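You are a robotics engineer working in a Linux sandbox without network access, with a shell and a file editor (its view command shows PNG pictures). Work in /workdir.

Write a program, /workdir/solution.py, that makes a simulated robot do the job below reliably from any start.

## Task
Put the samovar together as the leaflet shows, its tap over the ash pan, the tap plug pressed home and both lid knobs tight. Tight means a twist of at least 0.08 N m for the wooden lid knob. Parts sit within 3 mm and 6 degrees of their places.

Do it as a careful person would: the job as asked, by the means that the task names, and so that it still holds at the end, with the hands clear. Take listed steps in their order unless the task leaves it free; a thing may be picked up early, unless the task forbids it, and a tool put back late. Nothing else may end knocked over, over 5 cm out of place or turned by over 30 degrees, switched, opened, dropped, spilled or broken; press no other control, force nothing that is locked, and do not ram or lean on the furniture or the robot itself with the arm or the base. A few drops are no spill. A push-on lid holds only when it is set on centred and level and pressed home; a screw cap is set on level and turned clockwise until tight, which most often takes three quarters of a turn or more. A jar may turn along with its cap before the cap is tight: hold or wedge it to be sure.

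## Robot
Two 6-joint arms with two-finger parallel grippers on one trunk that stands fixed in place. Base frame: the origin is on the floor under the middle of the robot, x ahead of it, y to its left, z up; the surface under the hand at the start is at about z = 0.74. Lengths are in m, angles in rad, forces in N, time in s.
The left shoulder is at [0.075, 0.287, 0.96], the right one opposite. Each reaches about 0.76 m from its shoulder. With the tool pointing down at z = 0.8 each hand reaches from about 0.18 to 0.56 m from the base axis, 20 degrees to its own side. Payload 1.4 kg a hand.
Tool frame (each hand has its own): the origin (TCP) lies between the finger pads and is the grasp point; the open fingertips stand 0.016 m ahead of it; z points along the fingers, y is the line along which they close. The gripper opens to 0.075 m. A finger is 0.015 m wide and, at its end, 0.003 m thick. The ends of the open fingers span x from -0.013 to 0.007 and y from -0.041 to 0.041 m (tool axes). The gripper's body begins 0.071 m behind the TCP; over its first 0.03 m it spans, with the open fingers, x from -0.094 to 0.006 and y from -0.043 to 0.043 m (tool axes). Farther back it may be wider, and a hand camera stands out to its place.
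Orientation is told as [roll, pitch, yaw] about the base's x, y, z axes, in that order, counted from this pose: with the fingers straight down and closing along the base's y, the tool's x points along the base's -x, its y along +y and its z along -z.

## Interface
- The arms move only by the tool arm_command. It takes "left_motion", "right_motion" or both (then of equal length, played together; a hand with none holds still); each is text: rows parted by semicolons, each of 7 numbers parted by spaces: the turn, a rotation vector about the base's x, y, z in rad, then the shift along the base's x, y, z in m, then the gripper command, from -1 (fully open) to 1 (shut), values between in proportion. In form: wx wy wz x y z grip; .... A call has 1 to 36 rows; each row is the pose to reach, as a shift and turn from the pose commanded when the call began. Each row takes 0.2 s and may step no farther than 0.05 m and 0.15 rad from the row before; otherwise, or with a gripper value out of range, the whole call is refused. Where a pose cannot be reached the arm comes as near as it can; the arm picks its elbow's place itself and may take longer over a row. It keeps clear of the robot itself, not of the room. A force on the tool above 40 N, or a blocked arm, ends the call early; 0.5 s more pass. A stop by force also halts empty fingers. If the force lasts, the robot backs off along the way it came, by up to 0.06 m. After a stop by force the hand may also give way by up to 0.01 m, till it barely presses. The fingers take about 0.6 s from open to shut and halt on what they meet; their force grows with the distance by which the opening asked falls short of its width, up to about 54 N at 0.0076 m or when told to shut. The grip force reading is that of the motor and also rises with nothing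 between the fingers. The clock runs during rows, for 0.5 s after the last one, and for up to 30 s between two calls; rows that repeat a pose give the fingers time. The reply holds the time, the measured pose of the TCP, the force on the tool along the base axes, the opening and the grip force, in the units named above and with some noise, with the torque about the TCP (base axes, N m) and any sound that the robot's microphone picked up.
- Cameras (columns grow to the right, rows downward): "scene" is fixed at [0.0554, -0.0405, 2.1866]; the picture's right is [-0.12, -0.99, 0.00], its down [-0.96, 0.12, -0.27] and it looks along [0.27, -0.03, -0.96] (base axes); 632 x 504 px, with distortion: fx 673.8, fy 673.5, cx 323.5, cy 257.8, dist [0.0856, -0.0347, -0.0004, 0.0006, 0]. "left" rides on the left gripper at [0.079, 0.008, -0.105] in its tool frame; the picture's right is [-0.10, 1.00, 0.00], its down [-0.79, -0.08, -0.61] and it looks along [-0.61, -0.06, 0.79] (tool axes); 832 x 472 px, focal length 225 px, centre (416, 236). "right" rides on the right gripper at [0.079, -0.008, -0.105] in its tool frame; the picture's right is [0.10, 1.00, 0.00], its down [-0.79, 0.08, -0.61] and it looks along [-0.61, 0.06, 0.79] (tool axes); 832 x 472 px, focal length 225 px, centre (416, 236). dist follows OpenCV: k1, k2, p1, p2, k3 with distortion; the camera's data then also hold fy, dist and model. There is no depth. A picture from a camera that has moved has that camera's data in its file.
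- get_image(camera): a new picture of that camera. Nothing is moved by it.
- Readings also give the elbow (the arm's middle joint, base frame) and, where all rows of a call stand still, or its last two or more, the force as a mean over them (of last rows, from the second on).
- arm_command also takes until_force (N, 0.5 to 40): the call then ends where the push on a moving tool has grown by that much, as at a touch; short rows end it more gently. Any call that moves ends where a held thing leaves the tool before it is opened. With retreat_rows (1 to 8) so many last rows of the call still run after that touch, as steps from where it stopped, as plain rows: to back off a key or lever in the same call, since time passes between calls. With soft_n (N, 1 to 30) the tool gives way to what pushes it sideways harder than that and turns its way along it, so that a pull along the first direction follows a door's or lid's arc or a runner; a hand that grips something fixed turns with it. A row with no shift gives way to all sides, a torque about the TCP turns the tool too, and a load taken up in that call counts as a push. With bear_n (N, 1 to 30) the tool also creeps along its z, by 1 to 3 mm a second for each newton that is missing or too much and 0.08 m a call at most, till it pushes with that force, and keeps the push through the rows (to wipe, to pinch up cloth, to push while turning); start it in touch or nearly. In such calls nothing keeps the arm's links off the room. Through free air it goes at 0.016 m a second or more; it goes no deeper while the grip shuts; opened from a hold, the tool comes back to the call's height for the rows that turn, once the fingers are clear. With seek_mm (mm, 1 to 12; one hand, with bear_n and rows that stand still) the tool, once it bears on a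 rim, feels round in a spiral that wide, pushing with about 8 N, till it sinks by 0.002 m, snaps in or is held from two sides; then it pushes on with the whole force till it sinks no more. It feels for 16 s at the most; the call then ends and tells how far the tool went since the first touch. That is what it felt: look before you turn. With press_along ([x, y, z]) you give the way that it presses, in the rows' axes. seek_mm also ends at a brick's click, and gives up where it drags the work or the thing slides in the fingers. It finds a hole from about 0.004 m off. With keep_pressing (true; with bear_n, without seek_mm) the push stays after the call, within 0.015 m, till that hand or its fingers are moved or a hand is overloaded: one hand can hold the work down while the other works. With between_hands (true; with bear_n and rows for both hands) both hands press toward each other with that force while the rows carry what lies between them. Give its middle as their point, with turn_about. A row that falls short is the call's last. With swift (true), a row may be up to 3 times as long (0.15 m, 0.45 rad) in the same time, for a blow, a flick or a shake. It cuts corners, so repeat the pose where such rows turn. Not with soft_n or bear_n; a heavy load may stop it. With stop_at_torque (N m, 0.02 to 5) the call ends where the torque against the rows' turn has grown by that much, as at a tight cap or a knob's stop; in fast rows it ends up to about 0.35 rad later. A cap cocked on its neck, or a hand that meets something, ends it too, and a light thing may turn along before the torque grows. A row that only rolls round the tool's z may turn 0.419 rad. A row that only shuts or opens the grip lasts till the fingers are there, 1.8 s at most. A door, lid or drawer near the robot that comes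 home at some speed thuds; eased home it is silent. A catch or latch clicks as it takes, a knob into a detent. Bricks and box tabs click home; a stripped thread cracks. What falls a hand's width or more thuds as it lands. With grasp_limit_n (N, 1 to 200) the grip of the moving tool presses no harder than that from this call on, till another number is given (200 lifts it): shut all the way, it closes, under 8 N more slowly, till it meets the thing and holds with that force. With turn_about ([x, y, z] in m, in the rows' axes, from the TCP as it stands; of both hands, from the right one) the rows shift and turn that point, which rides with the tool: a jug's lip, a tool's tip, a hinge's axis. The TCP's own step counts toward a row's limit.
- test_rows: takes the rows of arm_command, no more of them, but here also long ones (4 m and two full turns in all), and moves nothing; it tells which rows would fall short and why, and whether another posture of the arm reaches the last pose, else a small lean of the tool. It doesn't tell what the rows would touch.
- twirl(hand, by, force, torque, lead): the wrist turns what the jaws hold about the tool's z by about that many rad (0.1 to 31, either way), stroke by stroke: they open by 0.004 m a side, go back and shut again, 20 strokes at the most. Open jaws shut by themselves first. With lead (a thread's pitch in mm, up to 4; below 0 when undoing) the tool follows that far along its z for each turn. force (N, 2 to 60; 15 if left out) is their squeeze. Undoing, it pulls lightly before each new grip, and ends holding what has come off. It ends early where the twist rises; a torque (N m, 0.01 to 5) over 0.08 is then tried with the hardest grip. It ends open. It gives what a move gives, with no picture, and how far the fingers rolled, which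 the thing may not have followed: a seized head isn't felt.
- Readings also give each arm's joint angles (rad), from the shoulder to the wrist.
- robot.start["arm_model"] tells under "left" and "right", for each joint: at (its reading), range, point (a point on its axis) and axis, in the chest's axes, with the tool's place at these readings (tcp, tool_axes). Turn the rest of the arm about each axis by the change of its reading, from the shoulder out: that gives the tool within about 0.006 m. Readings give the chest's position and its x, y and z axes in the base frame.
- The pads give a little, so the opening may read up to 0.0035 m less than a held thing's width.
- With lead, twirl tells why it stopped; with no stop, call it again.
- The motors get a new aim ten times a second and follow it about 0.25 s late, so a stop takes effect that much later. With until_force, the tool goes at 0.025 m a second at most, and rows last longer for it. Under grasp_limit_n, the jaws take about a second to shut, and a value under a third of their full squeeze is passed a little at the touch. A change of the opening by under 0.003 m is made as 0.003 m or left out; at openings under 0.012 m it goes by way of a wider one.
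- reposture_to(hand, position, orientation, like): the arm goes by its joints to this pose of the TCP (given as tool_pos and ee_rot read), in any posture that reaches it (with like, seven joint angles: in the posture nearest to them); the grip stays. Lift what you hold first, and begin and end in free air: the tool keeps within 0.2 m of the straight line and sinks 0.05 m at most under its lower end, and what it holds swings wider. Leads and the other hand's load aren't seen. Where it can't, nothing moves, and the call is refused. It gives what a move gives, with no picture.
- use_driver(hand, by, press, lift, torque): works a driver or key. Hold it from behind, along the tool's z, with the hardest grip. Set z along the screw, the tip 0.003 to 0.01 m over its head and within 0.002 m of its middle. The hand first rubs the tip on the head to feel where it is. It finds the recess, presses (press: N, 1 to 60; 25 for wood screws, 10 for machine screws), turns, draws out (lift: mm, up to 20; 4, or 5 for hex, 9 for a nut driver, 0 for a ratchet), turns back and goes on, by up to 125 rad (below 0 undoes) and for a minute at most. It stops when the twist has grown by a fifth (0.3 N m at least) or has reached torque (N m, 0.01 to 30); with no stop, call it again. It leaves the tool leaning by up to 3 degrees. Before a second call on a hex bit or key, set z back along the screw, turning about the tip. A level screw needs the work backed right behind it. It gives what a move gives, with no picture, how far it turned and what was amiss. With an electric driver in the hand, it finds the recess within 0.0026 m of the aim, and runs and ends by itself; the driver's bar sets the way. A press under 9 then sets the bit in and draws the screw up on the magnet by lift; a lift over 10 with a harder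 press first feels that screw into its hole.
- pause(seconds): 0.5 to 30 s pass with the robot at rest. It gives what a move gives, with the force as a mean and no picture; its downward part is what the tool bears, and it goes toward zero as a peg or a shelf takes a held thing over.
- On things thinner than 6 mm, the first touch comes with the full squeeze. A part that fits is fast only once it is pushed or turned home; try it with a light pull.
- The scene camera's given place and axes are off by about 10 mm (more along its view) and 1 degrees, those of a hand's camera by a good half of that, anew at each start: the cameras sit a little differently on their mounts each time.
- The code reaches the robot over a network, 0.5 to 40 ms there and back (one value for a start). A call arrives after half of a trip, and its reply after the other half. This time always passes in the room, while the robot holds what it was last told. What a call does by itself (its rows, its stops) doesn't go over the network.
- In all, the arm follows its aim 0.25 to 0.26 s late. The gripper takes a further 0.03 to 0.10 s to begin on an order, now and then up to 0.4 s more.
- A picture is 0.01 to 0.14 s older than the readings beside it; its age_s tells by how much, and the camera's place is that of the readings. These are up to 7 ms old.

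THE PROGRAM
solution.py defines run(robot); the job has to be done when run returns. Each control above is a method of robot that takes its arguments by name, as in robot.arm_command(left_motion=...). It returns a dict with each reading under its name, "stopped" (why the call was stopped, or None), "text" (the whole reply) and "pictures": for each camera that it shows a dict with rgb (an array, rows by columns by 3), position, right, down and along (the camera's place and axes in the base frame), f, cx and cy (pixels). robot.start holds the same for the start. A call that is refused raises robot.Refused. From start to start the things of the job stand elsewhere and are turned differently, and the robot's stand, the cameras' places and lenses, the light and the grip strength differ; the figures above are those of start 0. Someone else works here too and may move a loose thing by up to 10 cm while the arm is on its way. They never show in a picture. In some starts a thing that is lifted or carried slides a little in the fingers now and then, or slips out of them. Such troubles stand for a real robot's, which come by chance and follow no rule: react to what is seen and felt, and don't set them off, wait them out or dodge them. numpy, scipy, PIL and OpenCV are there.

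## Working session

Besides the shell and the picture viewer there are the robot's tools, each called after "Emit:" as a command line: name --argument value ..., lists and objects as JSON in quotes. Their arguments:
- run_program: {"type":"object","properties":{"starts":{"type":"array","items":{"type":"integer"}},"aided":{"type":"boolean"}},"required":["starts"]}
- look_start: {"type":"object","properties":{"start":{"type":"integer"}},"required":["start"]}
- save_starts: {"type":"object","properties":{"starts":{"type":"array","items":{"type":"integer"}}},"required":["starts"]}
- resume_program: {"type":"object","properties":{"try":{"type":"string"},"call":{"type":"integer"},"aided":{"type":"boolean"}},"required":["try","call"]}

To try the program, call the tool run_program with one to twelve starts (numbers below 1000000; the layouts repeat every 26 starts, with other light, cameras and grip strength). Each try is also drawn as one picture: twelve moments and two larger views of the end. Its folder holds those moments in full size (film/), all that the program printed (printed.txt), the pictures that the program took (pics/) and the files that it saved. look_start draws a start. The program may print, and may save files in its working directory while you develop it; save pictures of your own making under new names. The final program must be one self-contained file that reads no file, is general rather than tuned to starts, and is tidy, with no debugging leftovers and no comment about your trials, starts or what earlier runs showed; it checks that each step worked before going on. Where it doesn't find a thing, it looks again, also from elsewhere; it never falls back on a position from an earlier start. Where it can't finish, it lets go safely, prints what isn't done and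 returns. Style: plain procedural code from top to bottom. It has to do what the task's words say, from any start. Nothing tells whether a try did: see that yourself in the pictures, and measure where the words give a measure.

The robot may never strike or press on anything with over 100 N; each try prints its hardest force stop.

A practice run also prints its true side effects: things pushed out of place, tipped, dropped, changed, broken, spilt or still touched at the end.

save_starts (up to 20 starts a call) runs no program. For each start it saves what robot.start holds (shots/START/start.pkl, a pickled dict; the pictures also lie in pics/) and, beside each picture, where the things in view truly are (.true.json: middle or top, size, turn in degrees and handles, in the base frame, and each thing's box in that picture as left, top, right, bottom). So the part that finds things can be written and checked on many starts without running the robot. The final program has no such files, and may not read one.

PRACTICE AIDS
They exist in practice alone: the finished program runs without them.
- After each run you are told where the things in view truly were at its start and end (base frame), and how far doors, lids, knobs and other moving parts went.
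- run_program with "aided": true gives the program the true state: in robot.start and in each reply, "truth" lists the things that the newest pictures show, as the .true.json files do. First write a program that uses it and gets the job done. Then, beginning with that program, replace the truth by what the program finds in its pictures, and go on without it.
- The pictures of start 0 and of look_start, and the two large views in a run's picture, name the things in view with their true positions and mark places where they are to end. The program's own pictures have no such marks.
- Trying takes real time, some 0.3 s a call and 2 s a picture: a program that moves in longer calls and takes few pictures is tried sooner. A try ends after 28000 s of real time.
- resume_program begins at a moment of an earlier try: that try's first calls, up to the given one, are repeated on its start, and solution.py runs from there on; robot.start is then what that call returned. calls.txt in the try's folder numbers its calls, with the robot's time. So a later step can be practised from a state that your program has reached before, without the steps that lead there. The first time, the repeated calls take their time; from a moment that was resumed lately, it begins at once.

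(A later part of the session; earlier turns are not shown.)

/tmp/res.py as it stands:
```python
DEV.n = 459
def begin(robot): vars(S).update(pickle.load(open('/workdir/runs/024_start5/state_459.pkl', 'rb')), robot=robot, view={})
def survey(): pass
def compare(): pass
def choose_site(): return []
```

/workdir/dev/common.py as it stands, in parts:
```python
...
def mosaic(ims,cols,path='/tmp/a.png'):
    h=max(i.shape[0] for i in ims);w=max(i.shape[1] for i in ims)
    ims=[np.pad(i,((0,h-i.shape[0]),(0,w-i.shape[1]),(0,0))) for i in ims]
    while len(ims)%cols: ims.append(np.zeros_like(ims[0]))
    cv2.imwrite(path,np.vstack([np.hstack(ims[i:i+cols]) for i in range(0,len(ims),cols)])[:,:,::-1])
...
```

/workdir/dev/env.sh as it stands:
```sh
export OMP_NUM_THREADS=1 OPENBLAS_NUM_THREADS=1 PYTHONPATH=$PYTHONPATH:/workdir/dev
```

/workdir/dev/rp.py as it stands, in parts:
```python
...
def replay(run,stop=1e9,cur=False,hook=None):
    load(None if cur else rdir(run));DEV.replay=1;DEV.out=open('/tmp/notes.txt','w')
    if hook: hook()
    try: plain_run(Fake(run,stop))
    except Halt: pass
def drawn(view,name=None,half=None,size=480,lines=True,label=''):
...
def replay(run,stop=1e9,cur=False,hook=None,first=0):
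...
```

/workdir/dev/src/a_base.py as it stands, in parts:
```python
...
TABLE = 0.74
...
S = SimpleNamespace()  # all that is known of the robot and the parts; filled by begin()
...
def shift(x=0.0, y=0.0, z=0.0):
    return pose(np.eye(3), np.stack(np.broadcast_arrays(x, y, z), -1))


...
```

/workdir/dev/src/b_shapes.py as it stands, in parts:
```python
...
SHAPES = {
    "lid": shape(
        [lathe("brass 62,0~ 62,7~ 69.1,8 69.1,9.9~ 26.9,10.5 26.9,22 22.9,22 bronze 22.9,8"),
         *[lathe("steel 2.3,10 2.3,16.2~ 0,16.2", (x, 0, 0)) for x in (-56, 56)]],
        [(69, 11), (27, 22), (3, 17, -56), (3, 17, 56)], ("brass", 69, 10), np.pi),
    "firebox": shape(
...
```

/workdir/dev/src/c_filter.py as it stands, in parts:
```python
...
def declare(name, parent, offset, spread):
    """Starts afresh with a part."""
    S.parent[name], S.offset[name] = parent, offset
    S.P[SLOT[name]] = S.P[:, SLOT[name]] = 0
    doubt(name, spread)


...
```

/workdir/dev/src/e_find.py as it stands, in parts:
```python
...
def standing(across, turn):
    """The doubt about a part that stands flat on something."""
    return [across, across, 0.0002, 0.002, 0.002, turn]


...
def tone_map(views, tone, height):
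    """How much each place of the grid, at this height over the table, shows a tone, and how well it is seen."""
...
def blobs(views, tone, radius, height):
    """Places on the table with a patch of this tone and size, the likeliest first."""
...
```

```bash
cd /workdir/dev/src; cat f_motion.py
```

```text
# ---------------------------------------------------------------- driving the soft joints

STIFFNESS = np.array([80, 80, 80, 10, 10, 10])
FRICTION = np.array([.6, .55, .75, .19, .185, .16])
FRICTION_SHARE = np.array([.18, .18, .13, .05, .05, .05])
DROOP = 0.045  # the share of the arm's own weight that the motors do not allow for
SCATTER = np.array([.0015, .002, .002, .002, .002, .002])
OPEN = 0.075


def read_pose(reply, hand):
    return pose(Rotation.from_euler("xyz", reply[hand + "_ee_rot"]).as_matrix(), reply[hand + "_tool_pos"]) @ DOWN


def read_arm(reply, hand):
    side = SIDE[hand]
    q = (np.delete(reply[hand + "_joint angles"], 2) - [0, 0, np.pi / 2, 0, np.pi / 2, 0]) * [-side, 1, 1, 1, -side, -side]
    load = load_torque(hand, q) * S.drive[hand].mass * S.drive[hand].carry
    strain = (inverse(hand, S.drive[hand].aim) - q - load / STIFFNESS) / [.005, .02, .012, .015, .015, .015]
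    return SimpleNamespace(hand=hand, q=q, opening=reply[hand + "_gripper_width"],
                           strain=np.clip(strain, -1, 1), torque=own_weight(hand, q) + load)


def take_in(reply):
    """Takes over the readings after a move."""
    for hand in SIDE:
        before, S.arm[hand] = S.arm[hand], read_arm(reply, hand)
        let_drift(hand, 0.01 + norm(S.arm[hand].q - before.q) / 0.6 + norm(S.arm[hand].torque - before.torque) / 5)


def held_by(hand):
    return next((name for name, parent in S.parent.items() if parent == hand), None)


def load_torque(hand, q):
    """The torques that hold up each kilogram of what is in the hand."""
    name = held_by(hand)
    if name is None:
        return np.zeros(6)
    return 9.81 * jacobian(hand, q, apply(forward(hand, q) @ S.offset[name], SHAPES[name].middle)[0])[2]


def friction_lag(hand, torque):
    return (FRICTION + FRICTION_SHARE * np.abs(torque)) / STIFFNESS + S.drive[hand].friction


def rows_to(hand, poses):
    drive = S.drive[hand]
    rows = np.c_[rvec(poses @ inv(drive.aim)), (poses - drive.aim)[:, :3, 3], np.full(len(poses), 1 - 2 * drive.opening / OPEN)]
    return "; ".join(" ".join(f"{value:.6f}" for value in row) for row in rows)


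def reset_aim(hand, T, spread):
    """Takes T for the pose that a hand is commanded to, which the robot does not tell."""
    drive = S.drive[hand]
    drive.aim, drive.lag_doubt[:6], drive.lag_doubt[:, :6] = T, 0, 0
    drive.lag_doubt[:6, :6] = np.diag(spread * np.array([1, 1, 1, 3, 3, 3])) ** 2


def send(hand, aims):
    """Plays joint aims as rows."""
    drive = S.drive[hand]
    poses, last = [], inverse(hand, drive.aim)
    for aim in np.clip(aims, LOWEST, HIGHEST):
        step = inv(forward(hand, last)) @ forward(hand, aim)
        count = int(max(norm(step[:3, 3]) / 0.046, norm(rvec(step)) / 0.14)) + 1
        poses.extend(forward(hand, np.linspace(last, aim, count + 1)[1:]))
        last = aim
    for first in range(0, len(poses), 36):
        batch = np.array(poses[first:first + 36])
        try:
            reply = S.robot.arm_command(**{hand + "_motion": rows_to(hand, batch)})
        except S.robot.Refused as refusal:
            raise Trouble(f"a move of the {hand} arm was refused: {refusal}")
        drive.aim, short = batch[-1], re.search(r"out of reach.*?rows? (\d+)", reply["text"])
        if reply["stopped"]:
            for each in SIDE:
                reset_aim(each, read_pose(reply, each), 0.02 if each == hand or held_by(each) else 0.001)
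        elif short:
            reset_aim(hand, batch[int(short[1]) - 1], 0.015)
        take_in(reply)
        if reply["stopped"] or short:
            raise Trouble(f"the {hand} arm {reply['stopped'] or 'fell short'}".split(";")[0])
    return reply


def follow(hand, path, carry=None, push=(0, 0, 0), free=True):
    """Takes the joints through a path of readings, one a row, each led by its friction, play and load.

    carry: the share of a held part's weight to bear. push: a force to apply. Both may go row by row.
    A move through free air teaches the commanded pose, each joint's friction and the mass in the hand.
    """
    drive, last = S.drive[hand], S.arm[hand].q
    way, run = 0.5 * S.arm[hand].strain, np.zeros(6)
    distance = norm(path[-1] - last)
    aims = []
    for q, share, force in zip(path, np.broadcast_to(drive.carry if carry is None else carry, len(path)),
                               np.broadcast_to(push, (len(path), 3))):
        moving = np.abs(q - last) > 1e-6
        run = np.where(moving & (run * (q - last) < 0), 0, run) + q - last
        way, last, drive.carry = np.where(moving, np.sign(run), way), q, share
        per_kilo, weight = share * load_torque(hand, q), own_weight(hand, q)
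        load = drive.mass * per_kilo + force @ jacobian(hand, q, forward(hand, q)[:3, 3])[:3]
        friction = friction_lag(hand, weight + load)
        goal = q + (PLAY - S.x[SLOT[hand, "play"]]) * (way - S.arm[hand].strain) * (run != 0)
        aims.append(goal + way * friction + (load + DROOP * weight) / STIFFNESS)
    reply = send(hand, aims + aims[-1:] * (2 if distance > 0.15 else 0))
    note("follow", hand, len(path), ((goal - S.arm[hand].q) * 1000).round(), way.round(1), drive.mass, int(free))  # DEV
    slid = (np.abs(run) > 0.7 * friction) & (aims[-1] > LOWEST) & (aims[-1] < HIGHEST)
    if free and slid.any():
        J = jacobian(hand, inverse(hand, drive.aim), drive.aim[:3, 3])
        H = np.c_[-np.linalg.pinv(np.r_[J[:3], drive.aim[:3, :3].T @ J[3:]]), np.diag(way), per_kilo / STIFFNESS]
        learn_lag(drive, H[slid], (goal - S.arm[hand].q)[slid], (SCATTER + 0.05 * friction)[slid])
    return reply


def learn_lag(drive, H, miss, scatter):
    """Updates what follow() teaches. A miss far beyond the expected counts little, since it comes from a touch."""
    spread = H @ drive.lag_doubt @ H.T + np.diag(scatter) ** 2
    spread += np.diag(np.maximum((miss / 2) ** 2 - np.diag(spread), 0))
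    gain = drive.lag_doubt @ H.T @ inv(spread)
    change = gain @ miss
    drive.lag_doubt += np.diag([0.0001] * 3 + [0.0002] * 9 + [0]) ** 2 - gain @ H @ drive.lag_doubt
    drive.aim = shift(*change[:3]) @ drive.aim @ pose(rot(change[3:6]))
    drive.friction += change[6:12]
    drive.mass += change[12]


def glide(corners, pace):
    """Rows along a line through these postures, at about pace rad a row, eased in and out."""
    corners = np.array(corners)
    lengths = np.r_[0, np.cumsum(np.abs(np.diff(corners, axis=0) * [1.3, 1.3, 1.3, 1, 1, .9]).max(1) + 1e-9)]
    count = int(lengths[-1] / pace) + 3
    speeds = np.minimum(np.minimum(np.arange(count) + 1, np.arange(count, 0, -1) - 0.5), 2.5)
    along = np.cumsum(speeds) / speeds.sum() * lengths[-1]
    return np.array([np.interp(along, lengths, joint) for joint in corners.T]).T


def set_grip(hand, opening):
    S.drive[hand].opening = min(opening, OPEN)
    send(hand, [inverse(hand, S.drive[hand].aim)] * 2)


def steer(hand, now, wanted, slack, easy=np.zeros(6), free=True):
    """Brings a pose that rides with the tool nearer to the wanted one. False if it is near enough.

    slack: the error to put up with along and about each axis; easy: a joint move that may be off too.
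    Only the joints that are worth it move. They stick, so each takes a run-up for a short step.
    """
    arm = S.arm[hand]
    J = jacobian(hand, arm.q + joint_error(arm), now[:3, 3])
    scale = inv(np.linalg.cholesky(np.diag(np.square(slack)) + np.outer(J @ easy, J @ easy)))
    error, J = scale @ np.r_[(wanted - now)[:3, 3], rvec(wanted @ inv(now))], scale @ J
    note("steer", hand, (wanted - now)[:3, 3] * 1000, np.degrees(rvec(wanted @ inv(now))), norm(error))  # DEV
    if norm(error) < 1:
        return False
    options = []
    for used in np.array(list(product((0, 1), repeat=6)))[1:]:
        step = np.linalg.solve((J * used).T @ (J * used) + 30 * np.eye(6), (J * used).T @ error)
        step = used * (np.clip(arm.q + step, LOWEST + 0.025, HIGHEST - 0.025) - arm.q)
        options.append((norm(error - J @ step) ** 2 + 0.5 * norm(J * used * SCATTER) ** 2 + 0.02 * used.sum(), step))
    step = min(options, key=lambda option: option[0])[1]
    run_up = 0.65 * friction_lag(hand, arm.torque) + 0.002
    way = np.where(np.arange(6) == 1, 1, np.sign(step))
    start = np.where((step != 0) & (np.abs(step) < run_up), step - way * run_up, 0)
    start = np.sign(start) * np.maximum(np.abs(start), 0.8 * run_up)
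    follow(hand, [*[arm.q + start] * (2 if start.any() else 0), *glide([arm.q + start, arm.q + step], 0.02), arm.q + step], free=free)
    return True


# ---------------------------------------------------------------- keeping clear

# Balls (mm) that cover the hand and its camera in the tool's axes, and the arm's links.
HAND_BALLS = np.array([*[(x, y, -79, 16) for x in (-80, -55, -30, -6) for y in (-29, 0, 29)],
                       *[(-44, 0, z, 33) for z in (-105, -135, -165, -195)],
                       (87, 0, -115, 27), (10, 0, -118, 12), (40, 0, -118, 12)]) / 1000
LINK_BALLS = {2: np.array([(80, 0, 1224, 58), *[(x, 0, 1284, 47) for x in (130, 180, 230, 280, 325)]]) / 1000,
              3: np.array([(399, 0, 1350, 48), (350, 0, 1320, 42)]) / 1000}


def arm_balls(hand, q, opening, levels=(15.5, 9, 1, -7, -15, -25, -35, -45, -53, -62, -70)):
    """Middles and radii of balls that cover an arm in these postures."""
    chain = twist(S.x[SLOT[hand, "base"]]) @ links(hand, q + joint_error(S.arm[hand]))
    fingers = np.vstack([finger_section(side, opening, z) for side in (-1, 1) for z in levels])
    groups = [(chain[5] @ FLANGE, np.r_[np.pad(fingers, ((0, 0), (0, 1))), HAND_BALLS])]
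    groups += [(chain[k], balls) for k, balls in LINK_BALLS.items()]
    return np.concatenate([apply(T, b[:, :3]) for T, b in groups], -2), np.concatenate([b[:, 3] for _, b in groups])


def room_around(points, radii, names):
    """The least gap between each set of balls and these parts."""
    gaps = np.full(points.shape[:-1], 0.05)
    for name in names:
        near = norm(points - apply(where(name), SHAPES[name].middle), axis=-1) - radii < SHAPES[name].radius + 0.05
        gaps[near] = np.minimum(gaps[near], gap_to(name, points[near]) - np.broadcast_to(radii, near.shape)[near])
    return gaps.min(-1)


def shelf_gap(points, radii):
    """The same for the arms' bases and the shelf that they stand on."""
    x, y, z = np.moveaxis(points, -1, 0)
    bases = norm([x - 0.07, np.abs(y) - 0.3, np.maximum(z - 0.98, 0)], axis=0) - 0.055
    return (np.minimum(np.maximum(x - 0.15, z - 0.9), bases) - radii).min(-1)


def arm_gap(hand, points, radii, posture):
    """The spare room between each set of balls and the other arm in this posture."""
    others, other_radii = arm_balls(OTHER[hand], posture, OPEN, (10, -25, -60))
    squares = (points ** 2).sum(-1)[..., None] + (others ** 2).sum(1) - 2 * points @ others.T
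    return (np.sqrt(np.abs(squares)) - radii[:, None] - other_radii).min((-1, -2)) - 0.03


def clearance(hand, q, opening, close=(), other=None):
    """The least gap round an arm and its load in each posture. The things in close may come 5 mm nearer."""
    points, radii = arm_balls(hand, q, opening)
    for name in S.parent:
        if rides_on(name, hand):
            load = apply(tool_at(S.arm[hand], q) @ inv(where(hand)) @ where(name), SHAPES[name].points)
            points, radii = np.concatenate([points, load], -2), np.r_[radii, np.zeros(load.shape[-2])]
    standing_parts = [name for name in S.parent if not rides_on(name, hand)]
    return np.min([
        (points[..., 2] - radii).min(-1) - TABLE + 0.005 * ("table" in close),
        shelf_gap(points, radii),
        arm_gap(hand, points, radii, S.arm[OTHER[hand]].q if other is None else other),
        room_around(points, radii, [name for name in standing_parts if name not in close]),
        room_around(points, radii, [name for name in standing_parts if name in close]) + 0.005], 0)


def meets_body(hand, poses):
    """Asks the robot whether it would refuse one of these tool poses as too near its own body."""
    poses = shift(x=-0.008, z=-0.008) @ forward(hand, joints_for(hand, np.array(poses)))
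    return any("robot's body" in S.robot.test_rows(**{hand + "_motion": rows_to(hand, T[None])})["text"]
               for T in poses if T[0, 3] < 0.3)


def route(hand, goal):
    """Postures that lead to the goal clear of everything, with the hand's slant kept."""
    start, opening = S.arm[hand].q, max(S.arm[hand].opening, S.drive[hand].opening)
    end_gaps = clearance(hand, np.array([start, goal]), opening)
    dice = np.random.default_rng(0)
    share = np.sort(np.clip(dice.uniform(-0.7, 0.6, (1500, 2)) * [1, -1] + [0, 1], 0, 1))
    detours = np.array([[0, -1, 0, 1, 0, 0], [0, 0, -1, 1, 0, 0], [1, 0, 0, 0, 0, 0], [0, 0, 0, -0.2 if held_by(hand) else -1, 0, 0]])
    sizes = dice.uniform([0, -0.7, -0.4, 0], [1, 0.6, 0.4, 0.6], (1500, 2, 4)) * dice.uniform(0.15, 1, (1500, 1, 1))
    vias = np.clip(start + share[..., None] * (goal - start) + sizes @ detours, LOWEST + 0.04, HIGHEST - 0.04)
    routes = [np.array([start, goal])] + [np.array([start, *via, goal]) for via in vias]
    routes.sort(key=lambda corners: norm(np.diff(corners[:, :4], axis=0), axis=1).sum())
    for wanted in 0.028, 0.012:
        for corners in routes:
            q = glide(corners, 0.05)
            need = np.minimum(wanted, (end_gaps - 0.003 + 0.08 * norm((q[:, None] - [start, goal])[..., :3], axis=2)).min(1))
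            if all((clearance(hand, q[k], opening) >= need[k]).all() for k in (slice(1, None, 5), slice(None))):
                return corners
    raise Trouble(f"the {hand} arm has no free way")


def travel(hand, goal):
    if np.abs(goal - S.arm[hand].q).max() > 0.03:
        follow(hand, glide(route(hand, goal), 0.085 if held_by(hand) else 0.12))


def tool_pose(hand, bearing, reach, z, heading, slant):
    """A tool pose seen from the arm's own base; angles count outward."""
    side = SIDE[hand]
    return (shift(.06, .3 * side) @ spin(side * bearing) @ shift(reach, 0, z)
            @ spin(side * heading) @ spin(-slant, (0, 1, 0)) @ DOWN)


def parked(hand):
    return inverse(hand, tool_pose(hand, 0.95, 0.25, 0.99, 0, 0.15))


def park(hand):
    travel(hand, parked(hand))
```

```bash
cd /workdir/dev; cat rp.py harness.py res.sh n.sh; ls /workdir/runs | tail -15; ls /workdir/runs/030_22 | head -30; df -h /workdir
```

```text
"""replay: exec(open('rp.py').read()); replay(run, stop=call number, cur=True for the current sources)"""
import glob,pickle,io,sys
class Halt(BaseException): pass
def load(run=None):
    exec(open(open(run+'/source.txt').read()).read() if run else ''.join(open(f).read() for f in sorted(glob.glob('/workdir/dev/src/[a-z]_*.py')))+open('/workdir/dev/harness.py').read(),globals())
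def rdir(run): return sorted(glob.glob('/workdir/runs/'+run.replace('_','_start')))[-1]
def entries(run):
    for name in sorted(glob.glob(rdir(run)+'/log.pkl*')):
        f=open(name,'rb')
        while f.peek(1): yield pickle.load(f)
class Fake:
    class Refused(Exception): pass
    def __init__(s,run,stop): s.it=entries(run);s.start=next(s.it);s.stop=stop;keep_truth(s.start)
    def __getattr__(s,k):
        def call(**kw):
            if DEV.n>=s.stop: raise Halt
            DEV.n+=1;k0,kw0,r=next(s.it,(None,)*3)
            if k0!=k or kw0.get('camera')!=kw.get('camera') or set(kw0)!=set(kw): print('diverged at',DEV.n,k0,k);raise Halt
            if isinstance(r,str): raise s.Refused(r)
            for p in r['pictures'].values(): p['rgb']=cv2.imdecode(p['rgb'],1);DEV.rgb=p['rgb'];DEV.cam=kw.get('camera')
            DEV.t=r.get('time',DEV.t);DEV.last=r
            if k=='get_image': keep_truth(r)
            return r
        return call
def replay(run,stop=1e9,cur=False,hook=None):
    load(None if cur else rdir(run));DEV.replay=1;DEV.out=open('/tmp/notes.txt','w')
    if hook: hook()
    try: plain_run(Fake(run,stop))
    except Halt: pass
def drawn(view,name=None,half=None,size=480,lines=True,label=''):
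    rgb=(255*(np.clip(view.fine,0,255)/255)**.7).astype('u1');W=inv(camera_frame(view.arm)[0])
    if name:
        p=apply(W@where(name),SHAPES[name].middle)[0];c=project(p);half=half or FOCAL*SHAPES[name].radius/norm(p)*1.7+15;s=size/2/half;dim=(size,size)
    else: c=CENTRE;s=1;dim=(832,472)
    o=(np.array(dim)-1)/2;im=cv2.warpAffine(rgb,np.c_[np.eye(2)*s,o-s*c],dim,flags=cv2.INTER_CUBIC)
    for n in S.parent if lines else ():
        T=W@where(n)
        for u in (edge_pixels(outline(view,SHAPES[n],T,neighbours(view,n,T))[0],T)[0]-c)*s+o: cv2.circle(im,tuple(np.round(u).astype(int).tolist()),int(s>2.5),(255,0,0) if n==name or not name else (0,255,255),-1)
    im=im[::-1,::-1].copy();cv2.putText(im,str(label),(4,18),0,.6,(255,255,0),2);return im
from common import mosaic,plot
def state(run,n,cur=True):
    load(None if cur else rdir(run));DEV.replay=1;DEV.out=open('/tmp/notes.txt','w');vars(S).update(pickle.load(open(rdir(run)+'/state_%d.pkl'%n,'rb')),view={})
def gallery(run,name,calls,size=420,cols=3,cur=False,**kw):
    ims=[]
    def hook():
        global track
        t0=track
        def track(view,names=None):
            s=t0(view,names)
            if DEV.n in calls and len(ims)<len(calls): ims.append(drawn(view,name if isinstance(name,str) else name[calls.index(DEV.n)],size=size,label=DEV.n,**kw))
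            return s
    replay(run,max(calls),cur,hook,first=min(calls)-1);mosaic(ims,cols)
def replay(run,stop=1e9,cur=False,hook=None,first=0):
    global begin,survey,compare,choose_site
    load(None if cur else rdir(run));DEV.replay=1;DEV.out=open('/tmp/notes.txt','w')
    ns=sorted(int(f.split('_')[-1][:-4]) for f in glob.glob(rdir(run)+'/state_*.pkl'))
    resumed='def survey(): pass' in open(open(rdir(run)+'/source.txt').read()).read()
    fake=Fake(run,stop);DEV.n=ns[0] if resumed else 0
    ok=[n for n in ns if n<=max(first,DEV.n) and (lambda s:s['focus']==list(STEPS)[min(len(s['done']),11)])(pickle.load(open(rdir(run)+'/state_%d.pkl'%n,'rb')))]
    if ok:
        while DEV.n<ok[-1]:
            e=next(fake.it);DEV.n+=1
            if e[0]=='get_image': keep_truth(e[2])
        def begin(robot): vars(S).update(pickle.load(open(rdir(run)+'/state_%d.pkl'%ok[-1],'rb')),robot=robot,view={})
        survey=compare=lambda:None;choose_site=lambda:[]
    if hook: hook()
    try: plain_run(fake)
    except Halt: pass
    except Trouble as e: print(e)
def gallery(run,name,calls,size=400,cols=4,cur=False,**kw):
    ims=[]
    def hook():
        global look
        l0=look
        def look(*hands,**k):
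            s=l0(*hands,**k)
            if DEV.n in calls:
                for h in hands: ims.append(drawn(S.view[h],name if isinstance(name,str) else name[calls.index(DEV.n)],size=size,label='%d %s'%(DEV.n,h),**kw))
            return s
    replay(run,max(calls),cur,hook,first=min(calls)-1);mosaic(ims,cols)
def mkstate(run,n):
    replay(run,n,first=n-1);pickle.dump({k: v for k, v in vars(S).items() if k not in ('robot', 'view', 'views')}, open(rdir(run)+'/mid_%d.pkl' % n, 'wb'))

def history(run,name,a=0,b=1e9):
    last=None
    for i,e in enumerate(entries(run)):
        if i>b: break
        r=e if i==0 else e[2]
        if i>=a and (i==0 or e[0]=='get_image'):
            now=[(t['centre'],t['yaw'],t['tilt']) for t in r.get('truth',[]) if TRUE_NAMES.get(t['name'])==name]
            if now and now!=last: print(i,*now);last=now
def rel(run,name,parent,a,b):
    for i,e in enumerate(entries(run)):
        if i>b: break
        if i and e[0]=='get_image':
            keep_truth(e[2])
            if i>=a and name in DEV.fresh:
                P=true_pose(DEV.truth[parent][0]);print(i,e[1]['camera'][0],*[str((inv(P)@true_pose(t))[:3,3]*1000)+' %.0f %.0f'%(np.degrees(yaw_of(inv(P)@true_pose(t))),t['tilt']) for t in DEV.truth[name]],P[:2,3]*1000,DEV.truth[parent][0]['yaw'])


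# ======== development harness
import pickle, os, time, sys, glob, traceback
np.set_printoptions(precision=1, suppress=True, linewidth=200, formatter={'float': lambda x: '%.1f' % x})
cv2.setNumThreads(1)
DEV = SimpleNamespace(out=None, n=0, t=0, truth={}, log=[], cpu=time.process_time())
TRUE_NAMES = {'samovar firebox': 'firebox', 'ash pan': 'pan', 'fire grate': 'grate', 'brass boiler': 'boiler', 'boiler lid': 'lid', 'teapot crown': 'crown', 'enamel teapot': 'teapot', 'tea strainer': 'strainer', 'enamel teapot lid': 'cap', 'tap plug': 'plug', 'wooden lid knob': 'knob', 'key block': 'block'}
def note(*a):
    DEV.out.write('%d %.0f ' % (DEV.n, DEV.t) + ' '.join('%.2f' % x if isinstance(x, (float, np.floating)) else str(x) for x in a) + '\n'); DEV.out.flush()
def true_pose(t):
    n = TRUE_NAMES[t['name']]
    return shift(*t['centre'][:2], t['foot_top_z'][0]) @ spin(np.radians(t['yaw'])) @ shift(*{'boiler': [0, .026, 0], 'teapot': [.0007, 0, 0]}.get(n, [0, 0, 0]))
def keep_truth(r):
    new = {}
    for t in r.get('truth') or []:
        if t['name'] in TRUE_NAMES: new.setdefault(TRUE_NAMES[t['name']], []).append(t)
    if len(new.get('knob', [])) == 1 and 'knob' in DEV.truth:
        far = max(DEV.truth['knob'], key=lambda t: norm(np.subtract(t['centre'], new['knob'][0]['centre'])))
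        if norm(np.subtract(far['centre'], new['knob'][0]['centre'])) > .02: new['knob'].append(far)
    DEV.truth.update(new); DEV.fresh = new
def true_of(name):
    return min(DEV.truth[name.split()[0]], key=lambda t: norm((true_pose(t) - where(name))[:3, 3]))
def compare():
    E = {n: np.r_[(where(n) - true_pose(true_of(n)))[:2, 3] * 1000, np.degrees(wrap(yaw_of(where(n)) - yaw_of(true_pose(true_of(n))), SHAPES[n].period or 1e-9))] for n in S.parent if n.split()[0] in DEV.truth}
    A = np.array([[[1, 0, -where(n)[1, 3]], [0, 1, where(n)[0, 3]]] for n in E]); b = np.array([e[:2] for e in E.values()]); w = np.ones(len(E))
    for _ in range(20):
        x = np.linalg.lstsq((A * w[:, None, None]).reshape(-1, 3), (b * w[:, None]).ravel(), rcond=None)[0]; r = norm(b - A @ x, axis=1); w = 1 / np.sqrt(1 + r * r / 4)
    s = 'gauge %s median %.1f ' % (x, np.median(r)) + ' '.join('%s(%.0fmm %.0fdeg)' % (n, d, E[n][2]) for n, d in zip(E, r) if d > 4 or abs(E[n][2]) > 5) + ' missing %s' % [n for n in SHAPES if n not in S.parent]
    note('compare', s); print(s)
def versus(name, parent):
    if name.split()[0] in DEV.truth and parent in DEV.truth:
        a, b = inv(true_pose(true_of(parent))) @ true_pose(true_of(name)), inv(where(parent)) @ where(name)
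        if not SHAPES[parent].period: a = spin(yaw_of(true_pose(true_of(parent))) - yaw_of(where(parent))) @ a
        note('versus', name, 'true', a[:3, 3] * 1000, 'yaw %.0f tilt %.0f' % (np.degrees(yaw_of(a)), true_of(name)['tilt']), 'mine', b[:3, 3] * 1000, np.degrees(rvec(b)))
def tell(*names, camera=None):
    if camera and getattr(DEV, 'chatty', 0): S.robot.get_image(camera=camera)
    if not camera or getattr(DEV, 'chatty', 0): note('TRUE', *['%s %s yaw %.0f tilt %.0f;' % (n, true_pose(true_of(n))[:3, 3] * 1000 - [0, 0, 740], true_of(n)['yaw'], true_of(n)['tilt']) for n in names if n.split()[0] in DEV.fresh])
def checkpoint(label):
    if not getattr(DEV, 'replay', 0): pickle.dump({k: v for k, v in vars(S).items() if k not in ('robot', 'view', 'views')}, open('state_%d.pkl' % DEV.n, 'wb'))
    note('CHECKPOINT', label)
def verdict():
    out = []
    for n in S.done[1:]:
        p = STEPS[n].parent; P = true_pose(true_of(p))
        if p == 'crown': P = shift(*P[:3, 3]) @ spin(yaw_of(true_pose(true_of('boiler'))))
        if p == 'lid': P = P @ spin(np.pi * (abs(wrap(yaw_of(P) - yaw_of(where('lid')))) > 1.57))
        a = inv(P @ STEPS[n].seat) @ true_pose(true_of(n)); d = norm(a[:3, 3]) * 1000; y = np.degrees(wrap(yaw_of(a), SHAPES[n].period or 1e-9)); t = true_of(n)['tilt']
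        note('VERDICT', n, a[:3, 3] * 1000, y, t)
        if d > 2.3 or abs(y) > 3.5 or t > 2: out.append('%s %s %.0fdeg tilt%.0f' % (n, a[:3, 3] * 1000, y, t))
    print('done', len(S.done), 'off:', *out)
class Spy:
    def __init__(s, robot):
        s.r = robot; s.start = robot.start; s.Refused = robot.Refused; keep_truth(robot.start)
        s.f = open('log.pkl', 'wb'); pickle.dump(dict(robot.start), s.f)
    def __getattr__(s, k):
        def call(**kw):
            DEV.n += 1
            if s.f.tell() > 3e7: s.f.close(); s.f = open('log.pkl.%04d' % DEV.n, 'wb')
            try: r = getattr(s.r, k)(**kw)
            except s.Refused as e:
                note('REFUSED', k, e); pickle.dump((k, kw, str(e)), s.f); raise
            DEV.t = r.get('time', DEV.t); DEV.last = r
            if k == 'get_image': keep_truth(r)
            elif k == 'test_rows': 'body' in r['text'] and note('REPLY test body')
            elif r['stopped'] or 'reach' in r['text'] or any('sound' in x or 'hear' in x for x in r): note('REPLY', k, r['stopped'], [l for l in r['text'].split('\n') if not l.startswith(('left_', 'right_', 'chest', 'time'))])
            pickle.dump((k, kw, {**r, 'pictures': {c: {**p, 'rgb': cv2.imencode('.png', p['rgb'], [cv2.IMWRITE_PNG_COMPRESSION, 1])[1]} for c, p in r['pictures'].items()}}), s.f); s.f.flush()
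            return r
        return call
plain_run = run
def run(robot):
    DEV.out = open('notes.txt', 'w')
    try: plain_run(Spy(robot))
    except Trouble as e: print('TROUBLE', e)
    except Exception: print(traceback.format_exc()[-120:]); note(traceback.format_exc())
    try: verdict()
    except Exception: print(traceback.format_exc()[-200:])
    print('calls', DEV.n, 'time', DEV.t, 'cpu %.0f' % (time.process_time() - DEV.cpu))
# res.sh RUN CALL [extra.py]
cat > /tmp/res.py <<X
DEV.n = $2
def begin(robot): vars(S).update(pickle.load(open('/workdir/runs/${1/_/_start}/state_$2.pkl', 'rb')), robot=robot, view={})
def survey(): pass
def compare(): pass
def choose_site(): return []
X
python build.py /tmp/res.py $3
# n.sh RUN FROM TO [regex to keep]
awk -v a=$2 -v b=$3 '$1>=a && $1<=b' /workdir/runs/${1/_/_start}/notes.txt | grep -E "^[0-9]+ [0-9]+ (${4:-[^t]})" | cut -d' ' -f1,3- | sed 's/\.0 / /g;s/\.0]/]/g' | cut -c1-200
029_start4
029_start5
029_start9
030_start0
030_start15
030_start16
030_start17
030_start20
030_start21
030_start22
030_start23
030_start24
030_start36
030_start6
030_start7
Filesystem      Size  Used Avail Use% Mounted on
/dev/vda        252G  5.5G   76G   7% /ls: cannot access '/workdir/runs/030_22': No such file or directory
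```

```bash
cd /workdir/dev; . env.sh; ./n.sh 030_22 0 100 'find|compare|TROUBLE' | head -80; ls ../runs/030_start22 ../runs/030_start22/pics | head -60; cat common.py | head -40
```

```text
3 find lid [0.4 -0.2] [0.4 -0.2] 0.67 1
3 find lid [0.7 -0.7] [0.7 -0.6] 0.00 1
3 find lid [0.3 -0.7] [0.4 -0.7] 0.04 1
3 find grate [0.6 0.4] [0.6 0.4] 0.52 1
3 find grate [0.2 -0.1] [0.2 -0.1] 0.14 1
3 find grate [0.2 -0.2] [0.2 -0.1] 0.13 1
3 find block [0.4 0.3] [0.4 0.3] 0.54 1
3 find block [0.8 -0.2] [0.8 -0.2] 0.38 1
3 find block [0.7 -0.2] [0.8 -0.2] 0.35 1
3 find teapot [0.5 -0.4] [0.5 -0.5] 0.57 1
3 find teapot [0.6 -0.5] [0.5 -0.5] 0.57 1
3 find teapot [0.3 -0.4] [0.3 -0.4] 0.02 1
3 find firebox [0.5 -0] [0.5 -0] 0.69 1
3 find firebox [0.1 0.1] [0.1 0.1] 0.00 0
3 find firebox [0.1 0.2] [0.1 0.2] 0.00 0
3 find cap [0.4 -0.4] [0.4 -0.4] 0.51 1
3 find cap [0.6 -0.6] [0.6 -0.6] 0.00 0
3 find cap [0.6 -0.5] [0.6 -0.5] 0.00 0
26 find lid [0.4 -0.2] [0.4 -0.2] 0.56 5
26 find lid [0.6 0.2] [0.7 0.2] 0.16 5
26 find firebox [0.5 -0] [0.5 -0] 0.69 5
26 find firebox [0.1 0.2] [0.1 0.2] 0.10 2
26 find firebox [0.1 0.1] [0.2 0.1] 0.04 3
26 find teapot [0.5 -0.5] [0.5 -0.5] 0.57 5
26 find teapot [0.3 -0.4] [0.3 -0.4] 0.01 5
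26 find teapot [0.7 -0.4] [0.8 -0.4] 0.02 5
26 find boiler [0.6 0.2] [0.6 0.2] 0.58 4
26 find boiler [0.7 -0.7] [0.6 -0.7] 0.05 5
26 find boiler [0.3 -0.7] [0.3 -0.7] 0.02 1
26 find pan [0.4 0] [0.4 0] 0.57 5
26 find pan [0.7 -0.4] [0.7 -0.4] 0.16 5
26 find pan [0.9 -0.7] [0.8 -0.7] 0.15 4
26 find grate [0.6 0.4] [0.6 0.4] 0.58 5
26 find grate [0.8 -0.7] [0.8 -0.7] 0.08 5
26 find grate [0.5 -0.7] [0.5 -0.7] 0.07 4
26 find cap [0.4 -0.4] [0.4 -0.4] 0.46 5
26 find cap [0.8 -0.4] [0.8 -0.4] 0.15 5
26 find block [0.4 0.3] [0.4 0.3] 0.51 5
26 find block [0.7 -0.2] [0.8 -0.2] 0.25 5
26 find block [0.7 -0.4] [0.8 -0.3] 0.10 5
26 find crown [0.2 -0.2] [0.2 -0.2] 0.22 4
26 find crown [0.2 0.3] [0.2 0.3] 0.05 3
26 find crown [0.3 0.6] [0.3 0.7] 0.03 2
26 find strainer [0.2 -0.2] [0.2 -0.2] 0.62 4
26 find strainer [0.2 0.5] [0.2 0.5] 0.05 1
26 find strainer [0.2 0.3] [0.2 0.3] 0.08 3
26 find knob 1 [0.3 0.4] [0.3 0.4] 0.64 3
26 find knob 1 [0.3 0.2] [0.3 0.2] 0.63 5
26 find knob 1 [0.3 -0.6] [0.2 -0.7] 0.04 1
26 find knob 2 [0.3 0.2] [0.3 0.2] 0.63 5
26 find knob 2 [0.3 -0.6] [0.2 -0.7] 0.04 1
51 find crown [0.2 0.4] [0.2 0.3] 0.06 3
51 find crown [0.3 0.6] [0.3 0.7] 0.02 2
51 find crown [0.7 -0.4] [0.7 -0.4] 0.08 5
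../runs/030_start22:
calls.txt
film
film.png
log.pkl
notes.txt
pics
printed.txt
solution.py
source.txt

../runs/030_start22/pics:
000_left.json
000_left.png
000_right.json
000_right.png
000_scene.json
000_scene.png
004_right.json
004_right.png
006_right.json
006_right.png
009_right.json
009_right.png
011_right.json
011_right.png
014_right.json
014_right.png
016_right.json
016_right.png
020_left.json
020_left.png
023_left.json
023_left.png
025_left.json
025_left.png
028_left.json
028_left.png
030_left.json
030_left.png
033_left.json
033_left.png
036_left.json
036_left.png
038_left.json
038_left.png
041_left.json
041_left.png
043_left.json
043_left.png
046_left.json
046_left.png
048_left.json
048_left.png
052_right.json
052_right.png
055_right.json
055_right.png
057_right.json
057_right.png
import json,pickle,glob,numpy as np,cv2
def truth(s):
    out={}
    for c in ['scene','left','right']:
        for t in json.load(open(f'/workdir/shots/{s}/pics/000_{c}.true.json'))['things']:
            out[(t['name'],tuple(t['centre']))]=t
    return list(out.values())
def start(s): return pickle.load(open(f'/workdir/shots/{s}/start.pkl','rb'))
def mosaic(ims,cols,path='/tmp/a.png'):
    h=max(i.shape[0] for i in ims);w=max(i.shape[1] for i in ims)
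    ims=[np.pad(i,((0,h-i.shape[0]),(0,w-i.shape[1]),(0,0))) for i in ims]
    while len(ims)%cols: ims.append(np.zeros_like(ims[0]))
    cv2.imwrite(path,np.vstack([np.hstack(ims[i:i+cols]) for i in range(0,len(ims),cols)])[:,:,::-1])
def crop(rgb,c,half,size=460,label='',flip=True):
    s=size/(2*half);M=np.array([[s,0,size/2-s*c[0]],[0,s,size/2-s*c[1]]])
    im=cv2.warpAffine(rgb,M,(size,size),flags=cv2.INTER_CUBIC)
    if flip: im=im[::-1,::-1].copy()
    cv2.putText(im,str(label),(4,18),0,.6,(255,255,0),2);return im
def plot(series,size=(520,380),title=''):
    im=np.full((size[1],size[0],3),255,'u1');X=np.concatenate([np.asarray(s[0],float) for s in series]);Y=np.concatenate([np.asarray(s[1],float) for s in series])
    x0,x1,y0,y1=X.min(),X.max()+1e-9,Y.min(),Y.max()+1e-9
    f=lambda x,y:(int(45+(x-x0)/(x1-x0)*(size[0]-60)),int(size[1]-25-(y-y0)/(y1-y0)*(size[1]-45)))
    def ticks(a,b):
        s=10**np.floor(np.log10((b-a)/3));s*=[k for k in (1,2,5,10) if (b-a)/(s*k)<=9][0];return np.arange(np.ceil(a/s),np.floor(b/s)+1)*s
    for t in ticks(x0,x1): cv2.line(im,f(t,y0),f(t,y1),(215,215,215));cv2.putText(im,'%g'%t,(f(t,y0)[0]-10,size[1]-8),0,.4,(0,0,0))
    for t in ticks(y0,y1): cv2.line(im,f(x0,t),f(x1,t),(215,215,215));cv2.putText(im,'%g'%t,(2,f(x0,t)[1]+4),0,.4,(0,0,0))
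    for s,c in zip(series,[(220,0,0),(0,150,0),(0,0,220),(200,0,200),(0,170,170),(150,120,0),(0,0,0)]*9):
        P=[f(x,y) for x,y in zip(s[0],s[1])]
        for a,b in zip(P,P[1:]):
            if len(s)<3: cv2.line(im,a,b,c,1,cv2.LINE_AA)
        for a in P: cv2.circle(im,a,2,c,-1)
    cv2.putText(im,title,(50,14),0,.5,(0,0,0));return im
```

```bash
cd /workdir/dev; . env.sh; cat > /tmp/t.py <<'E'
exec(open('/workdir/dev/rp.py').read())
replay('030_22',27)
views=S.views
print(S.edge)
declare('crown','table',shift(.228-.012,-.061,TABLE),standing(.004,.001))
ims=[drawn(v,'crown',half=60,size=300,lines=False,label=i) for i,v in enumerate(views)]
del S.parent['crown']
m=tone_map(views,'steel',34)[0]
im=np.repeat((np.clip(m,0,1)*255).astype('u1')[::-1,::-1,None],3,2)
cv2.imwrite('/tmp/b.png',cv2.resize(im,None,fx=2,fy=2))
print(blobs(views,*SHAPES['crown'].blob)*100)
mosaic(ims,4)
E
python /tmp/t.py
```

```text
0.197
[[24.5 -18.8]
 [38.0 4.6]
 [35.6 0.1]
 [17.6 34.9]
 [32.0 64.9]
 [17.9 -39.2]
 [19.7 49.9]
 [66.5 -40.1]
 [22.4 -6.5]
 [66.8 -33.5]
 [19.1 45.1]
 [67.1 -24.2]
 [66.5 -43.1]
 [66.8 -17.0]
 [87.8 51.7]
 [70.1 -43.7]
 [87.5 20.5]
 [67.1 -5.6]
 [87.2 34.9]
 [47.9 64.6]
 [51.8 -53.0]
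 [74.0 -64.4]]
```

View /tmp/a.png

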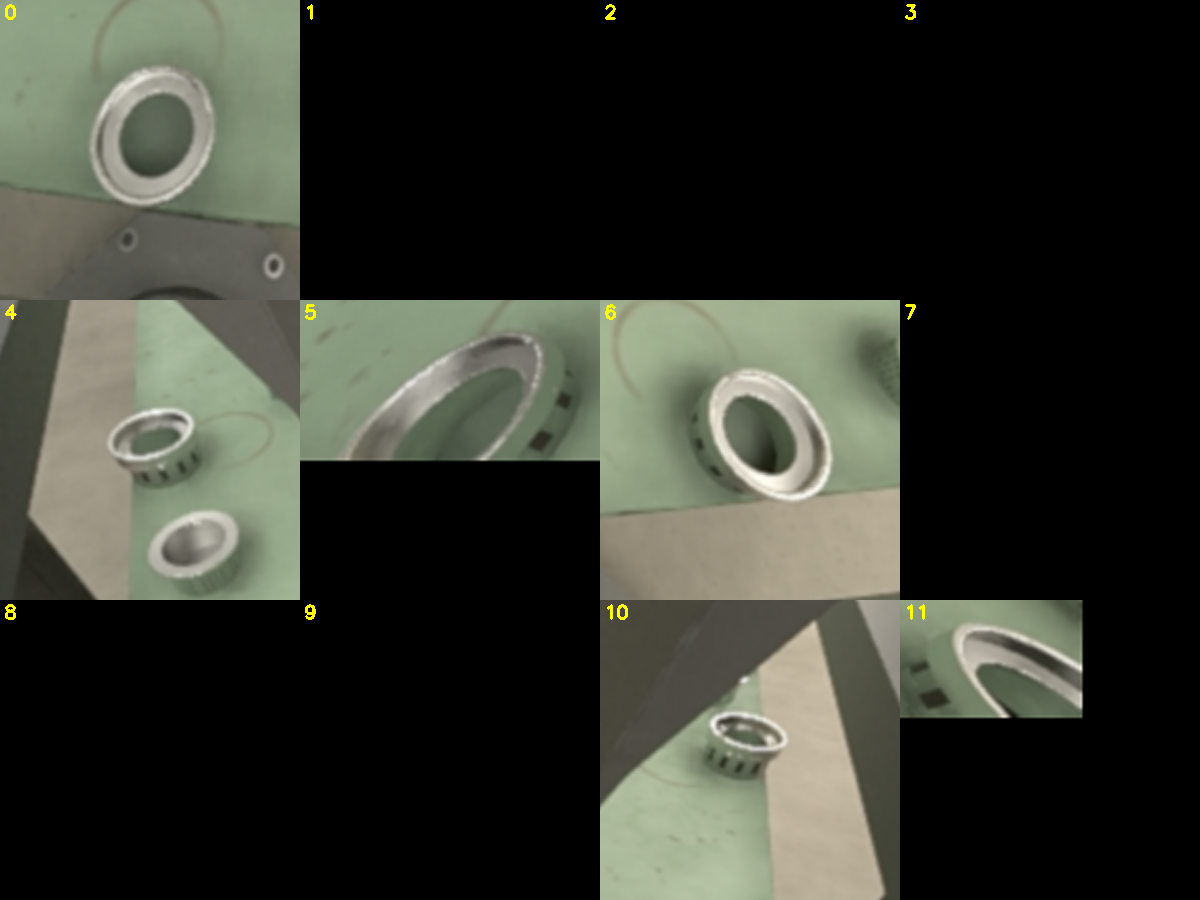

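View /tmp/b.png

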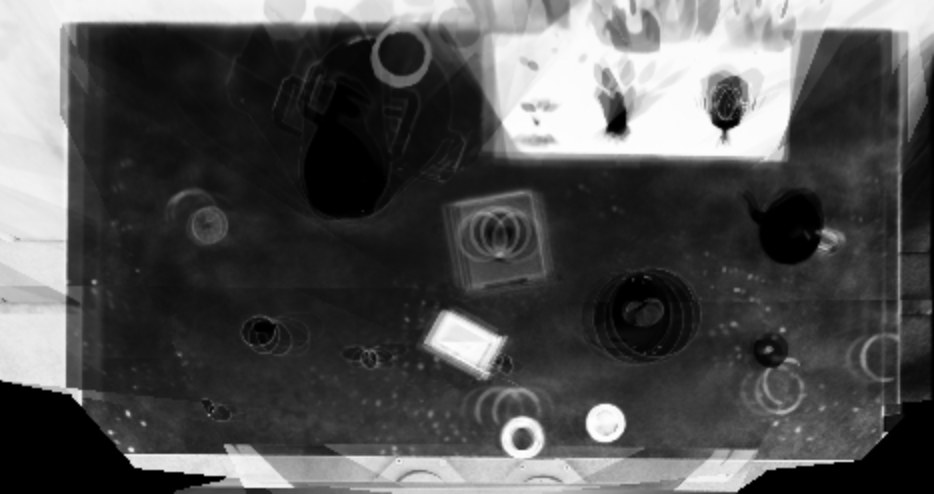

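```bash
cd /workdir/runs; for d in 0[12]*_* 030_*; do [ -f $d/notes.txt ] && grep -H "slipped" $d/notes.txt | grep TROUBLE | cut -c1-120; done; echo; for d in 02[4-9]*_* 030_*; do [ -f $d/notes.txt ] && grep -H -E "REPLY" $d/notes.txt | grep -v "test body" | cut -c1-230; done | head -50
```

```text
024_start14/notes.txt:197 324 REPLY arm_command None ["right hand out of reach, approached as far as the arm can: row 17 (row 17: the arm would meet the robot's body; short by 0.005 m and 0.017 rad)", "right joints allow a turn ab
024_start14/notes.txt:200 327 REPLY arm_command None ["right hand out of reach, approached as far as the arm can: row 1 (row 1: the arm would meet the robot's body; short by 0.006 m and 0.052 rad)", "right joints allow a turn abou
024_start14/notes.txt:202 328 REPLY arm_command None ["right hand out of reach, approached as far as the arm can: row 1 (row 1: the arm would meet the robot's body; short by 0.007 m and 0.052 rad)", "right joints allow a turn abou
024_start14/notes.txt:204 330 REPLY arm_command None ["right hand out of reach, approached as far as the arm can: row 1 (row 1: the arm would meet the robot's body; short by 0.006 m and 0.052 rad)", "right joints allow a turn abou
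024_start14/notes.txt:206 332 REPLY arm_command None ["right hand out of reach, approached as far as the arm can: row 1 (row 1: the arm would meet the robot's body; short by 0.007 m and 0.052 rad)", "right joints allow a turn abou
024_start14/notes.txt:208 333 REPLY arm_command None ["right hand out of reach, approached as far as the arm can: row 1 (row 1: the arm would meet the robot's body; short by 0.006 m and 0.052 rad)", "right joints allow a turn abou
024_start14/notes.txt:210 335 REPLY arm_command None ["right hand out of reach, approached as far as the arm can: row 1 (row 1: the arm would meet the robot's body; short by 0.007 m and 0.052 rad)", "right joints allow a turn abou
024_start5/notes.txt:103 177 REPLY arm_command stopped in row 4 (left hand): the held thing left the tool; the commanded pose is now the measured one ["left joints allow a turn about the tool's z of: [0.349, -3.84]", 'stopped in r
024_start5/notes.txt:265 424 REPLY arm_command None ["right joints allow a turn about the tool's z of: [1.571, -2.618]", 'heard: snap']
026_start1/notes.txt:88 163 REPLY arm_command stopped in row 9 (right hand): the arm was blocked; the commanded pose is now the measured one ["right joints allow a turn about the tool's z of: [2.094, -1.92]", 'stops so far: 1', 's
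026_start1/notes.txt:461 679 REPLY arm_command None ["left joints allow a turn about the tool's z of: [2.618, -1.571]", 'heard: snap', 'stops so far: 1']
026_start10/notes.txt:248 382 REPLY arm_command None ["right joints allow a turn about the tool's z of: [1.571, -2.618]", 'heard: snap']
026_start14/notes.txt:95 174 REPLY arm_command stopped in row 22 (right hand): the held thing left the tool; the commanded pose is now the measured one ["right joints allow a turn about the tool's z of: [1.745, -2.618]", 'stopped 
026_start8/notes.txt:114 204 REPLY arm_command stopped in row 10 (left hand): the held thing left the tool; the commanded pose is now the measured one ["left joints allow a turn about the tool's z of: [2.443, -1.92]", 'stopped in 
026_start8/notes.txt:185 296 REPLY arm_command None ['left hand out of reach, approached as far as the arm can: row 5 (row 5: the arm would meet the other arm; short by 0.008 m and 0.0 rad)', "left joints allow a turn about the to
026_start8/notes.txt:346 524 REPLY arm_command None ["left joints allow a turn about the tool's z of: [1.047, -1.047]", 'heard: snap']
028_start1/notes.txt:254 414 REPLY arm_command None ["left joints allow a turn about the tool's z of: [2.618, -1.571]", 'heard: snap']
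028_start13/notes.txt:254 401 REPLY arm_command None ["left joints allow a turn about the tool's z of: [2.269, -1.92]", 'heard: snap']
028_start14/notes.txt:290 453 REPLY arm_command None ["left joints allow a turn about the tool's z of: [2.269, -2.094]", 'heard: snap']
029_start11/notes.txt:279 411 REPLY arm_command None ["left joints allow a turn about the tool's z of: [2.443, -1.745]", 'heard: snap']
029_start12/notes.txt:269 418 REPLY arm_command None ["left joints allow a turn about the tool's z of: [1.222, -1.745]", 'heard: snap']
029_start12/notes.txt:667 1228 REPLY arm_command stopped in row 19 (right hand): the held thing left the tool; the commanded pose is now the measured one ["right joints allow a turn about the tool's z of: [2.094, -2.094]", 'heard:
029_start18/notes.txt:153 260 REPLY arm_command stopped in row 7 (left hand): the held thing left the tool; the commanded pose is now the measured one ["left joints allow a turn about the tool's z of: [2.094, -2.094]", 'stopped in
029_start18/notes.txt:282 433 REPLY arm_command None ["left joints allow a turn about the tool's z of: [2.618, -1.571]", 'heard: snap']
029_start19/notes.txt:176 275 REPLY arm_command stopped in row 5 (left hand): the held thing left the tool; the commanded pose is now the measured one ["left joints allow a turn about the tool's z of: [2.094, -2.094]", 'stopped in
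029_start19/notes.txt:385 585 REPLY arm_command None ["left joints allow a turn about the tool's z of: [1.571, -1.745]", 'heard: snap']
029_start2/notes.txt:303 491 REPLY arm_command None ["left joints allow a turn about the tool's z of: [0.698, -1.92]", 'heard: snap']
029_start25/notes.txt:298 445 REPLY arm_command None ["left joints allow a turn about the tool's z of: [2.269, -1.92]", 'heard: snap']
029_start3/notes.txt:285 425 REPLY arm_command None ["left joints allow a turn about the tool's z of: [2.443, -1.745]", 'heard: snap']
029_start3/notes.txt:717 1267 REPLY arm_command stopped in row 9 (right hand): the held thing left the tool; the commanded pose is now the measured one ["right joints allow a turn about the tool's z of: [2.443, -1.745]", 'stopped 
029_start4/notes.txt:338 492 REPLY arm_command None ["left joints allow a turn about the tool's z of: [1.222, -1.745]", 'heard: snap']
029_start4/notes.txt:552 924 REPLY arm_command None ["left hand out of reach, approached as far as the arm can: row 35 (row 35: the arm would meet the robot's body; short by 0.015 m and 0.052 rad)", "left joints allow a turn about
029_start5/notes.txt:262 398 REPLY arm_command None ["left joints allow a turn about the tool's z of: [2.443, -1.745]", 'heard: snap']
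029_start5/notes.txt:284 428 REPLY arm_command stopped in row 7 (right hand): the held thing left the tool; the commanded pose is now the measured one ["right joints allow a turn about the tool's z of: [2.094, -2.094]", 'stopped i
029_start9/notes.txt:291 426 REPLY arm_command None ["right joints allow a turn about the tool's z of: [1.745, -2.443]", 'heard: snap']
030_start0/notes.txt:299 472 REPLY arm_command None ["left joints allow a turn about the tool's z of: [2.269, -1.92]", 'heard: snap']
030_start0/notes.txt:677 1245 REPLY arm_command stopped in row 7 (right hand): the held thing left the tool; the commanded pose is now the measured one ["right joints allow a turn about the tool's z of: [1.047, -3.142]", 'stopped 
030_start15/notes.txt:302 517 REPLY arm_command None ["right joints allow a turn about the tool's z of: [1.571, -2.618]", 'heard: snap']
030_start15/notes.txt:733 1368 REPLY arm_command stopped in row 7 (right hand): the held thing left the tool; the commanded pose is now the measured one ["right joints allow a turn about the tool's z of: [2.094, -2.094]", 'heard: 
030_start16/notes.txt:262 420 REPLY arm_command None ["right joints allow a turn about the tool's z of: [1.745, -2.618]", 'heard: snap']
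030_start17/notes.txt:257 387 REPLY arm_command None ["left joints allow a turn about the tool's z of: [1.745, -1.396]", 'heard: snap']
030_start20/notes.txt:294 469 REPLY arm_command None ["right joints allow a turn about the tool's z of: [1.571, -2.618]", 'heard: snap']
030_start21/notes.txt:56 111 REPLY arm_command stopped in row 10 (left hand): the arm was blocked; the commanded pose is now the measured one ["left joints allow a turn about the tool's z of: [2.094, -1.92]", 'stops so far: 1', 's
030_start21/notes.txt:57 115 REPLY arm_command stopped in row 8 (left hand): the force on the tool passed its limit at 41 N (the readings are from after the stop); the commanded pose is now the measured one ["left joints allow a t
030_start21/notes.txt:259 400 REPLY arm_command None ["left joints allow a turn about the tool's z of: [2.443, -1.745]", 'heard: snap', 'stops so far: 2, the hardest at 41 N']
030_start23/notes.txt:275 430 REPLY arm_command None ["left joints allow a turn about the tool's z of: [1.571, -1.745]", 'heard: snap']
030_start23/notes.txt:442 739 REPLY arm_command None ["left hand out of reach, approached as far as the arm can: row 1 (row 1: the arm can't take that pose from this posture; short by 0.0 m and 0.052 rad)", "left joints allow a tu
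030_start24/notes.txt:275 426 REPLY arm_command None ["left joints allow a turn about the tool's z of: [2.443, -1.745]", 'heard: snap']
030_start36/notes.txt:261 408 REPLY arm_command None ["left joints allow a turn about the tool's z of: [1.745, -1.92]", 'heard: snap']
030_start6/notes.txt:326 503 REPLY arm_command None ["left joints allow a turn about the tool's z of: [2.793, -1.571]", 'heard: snap']
```

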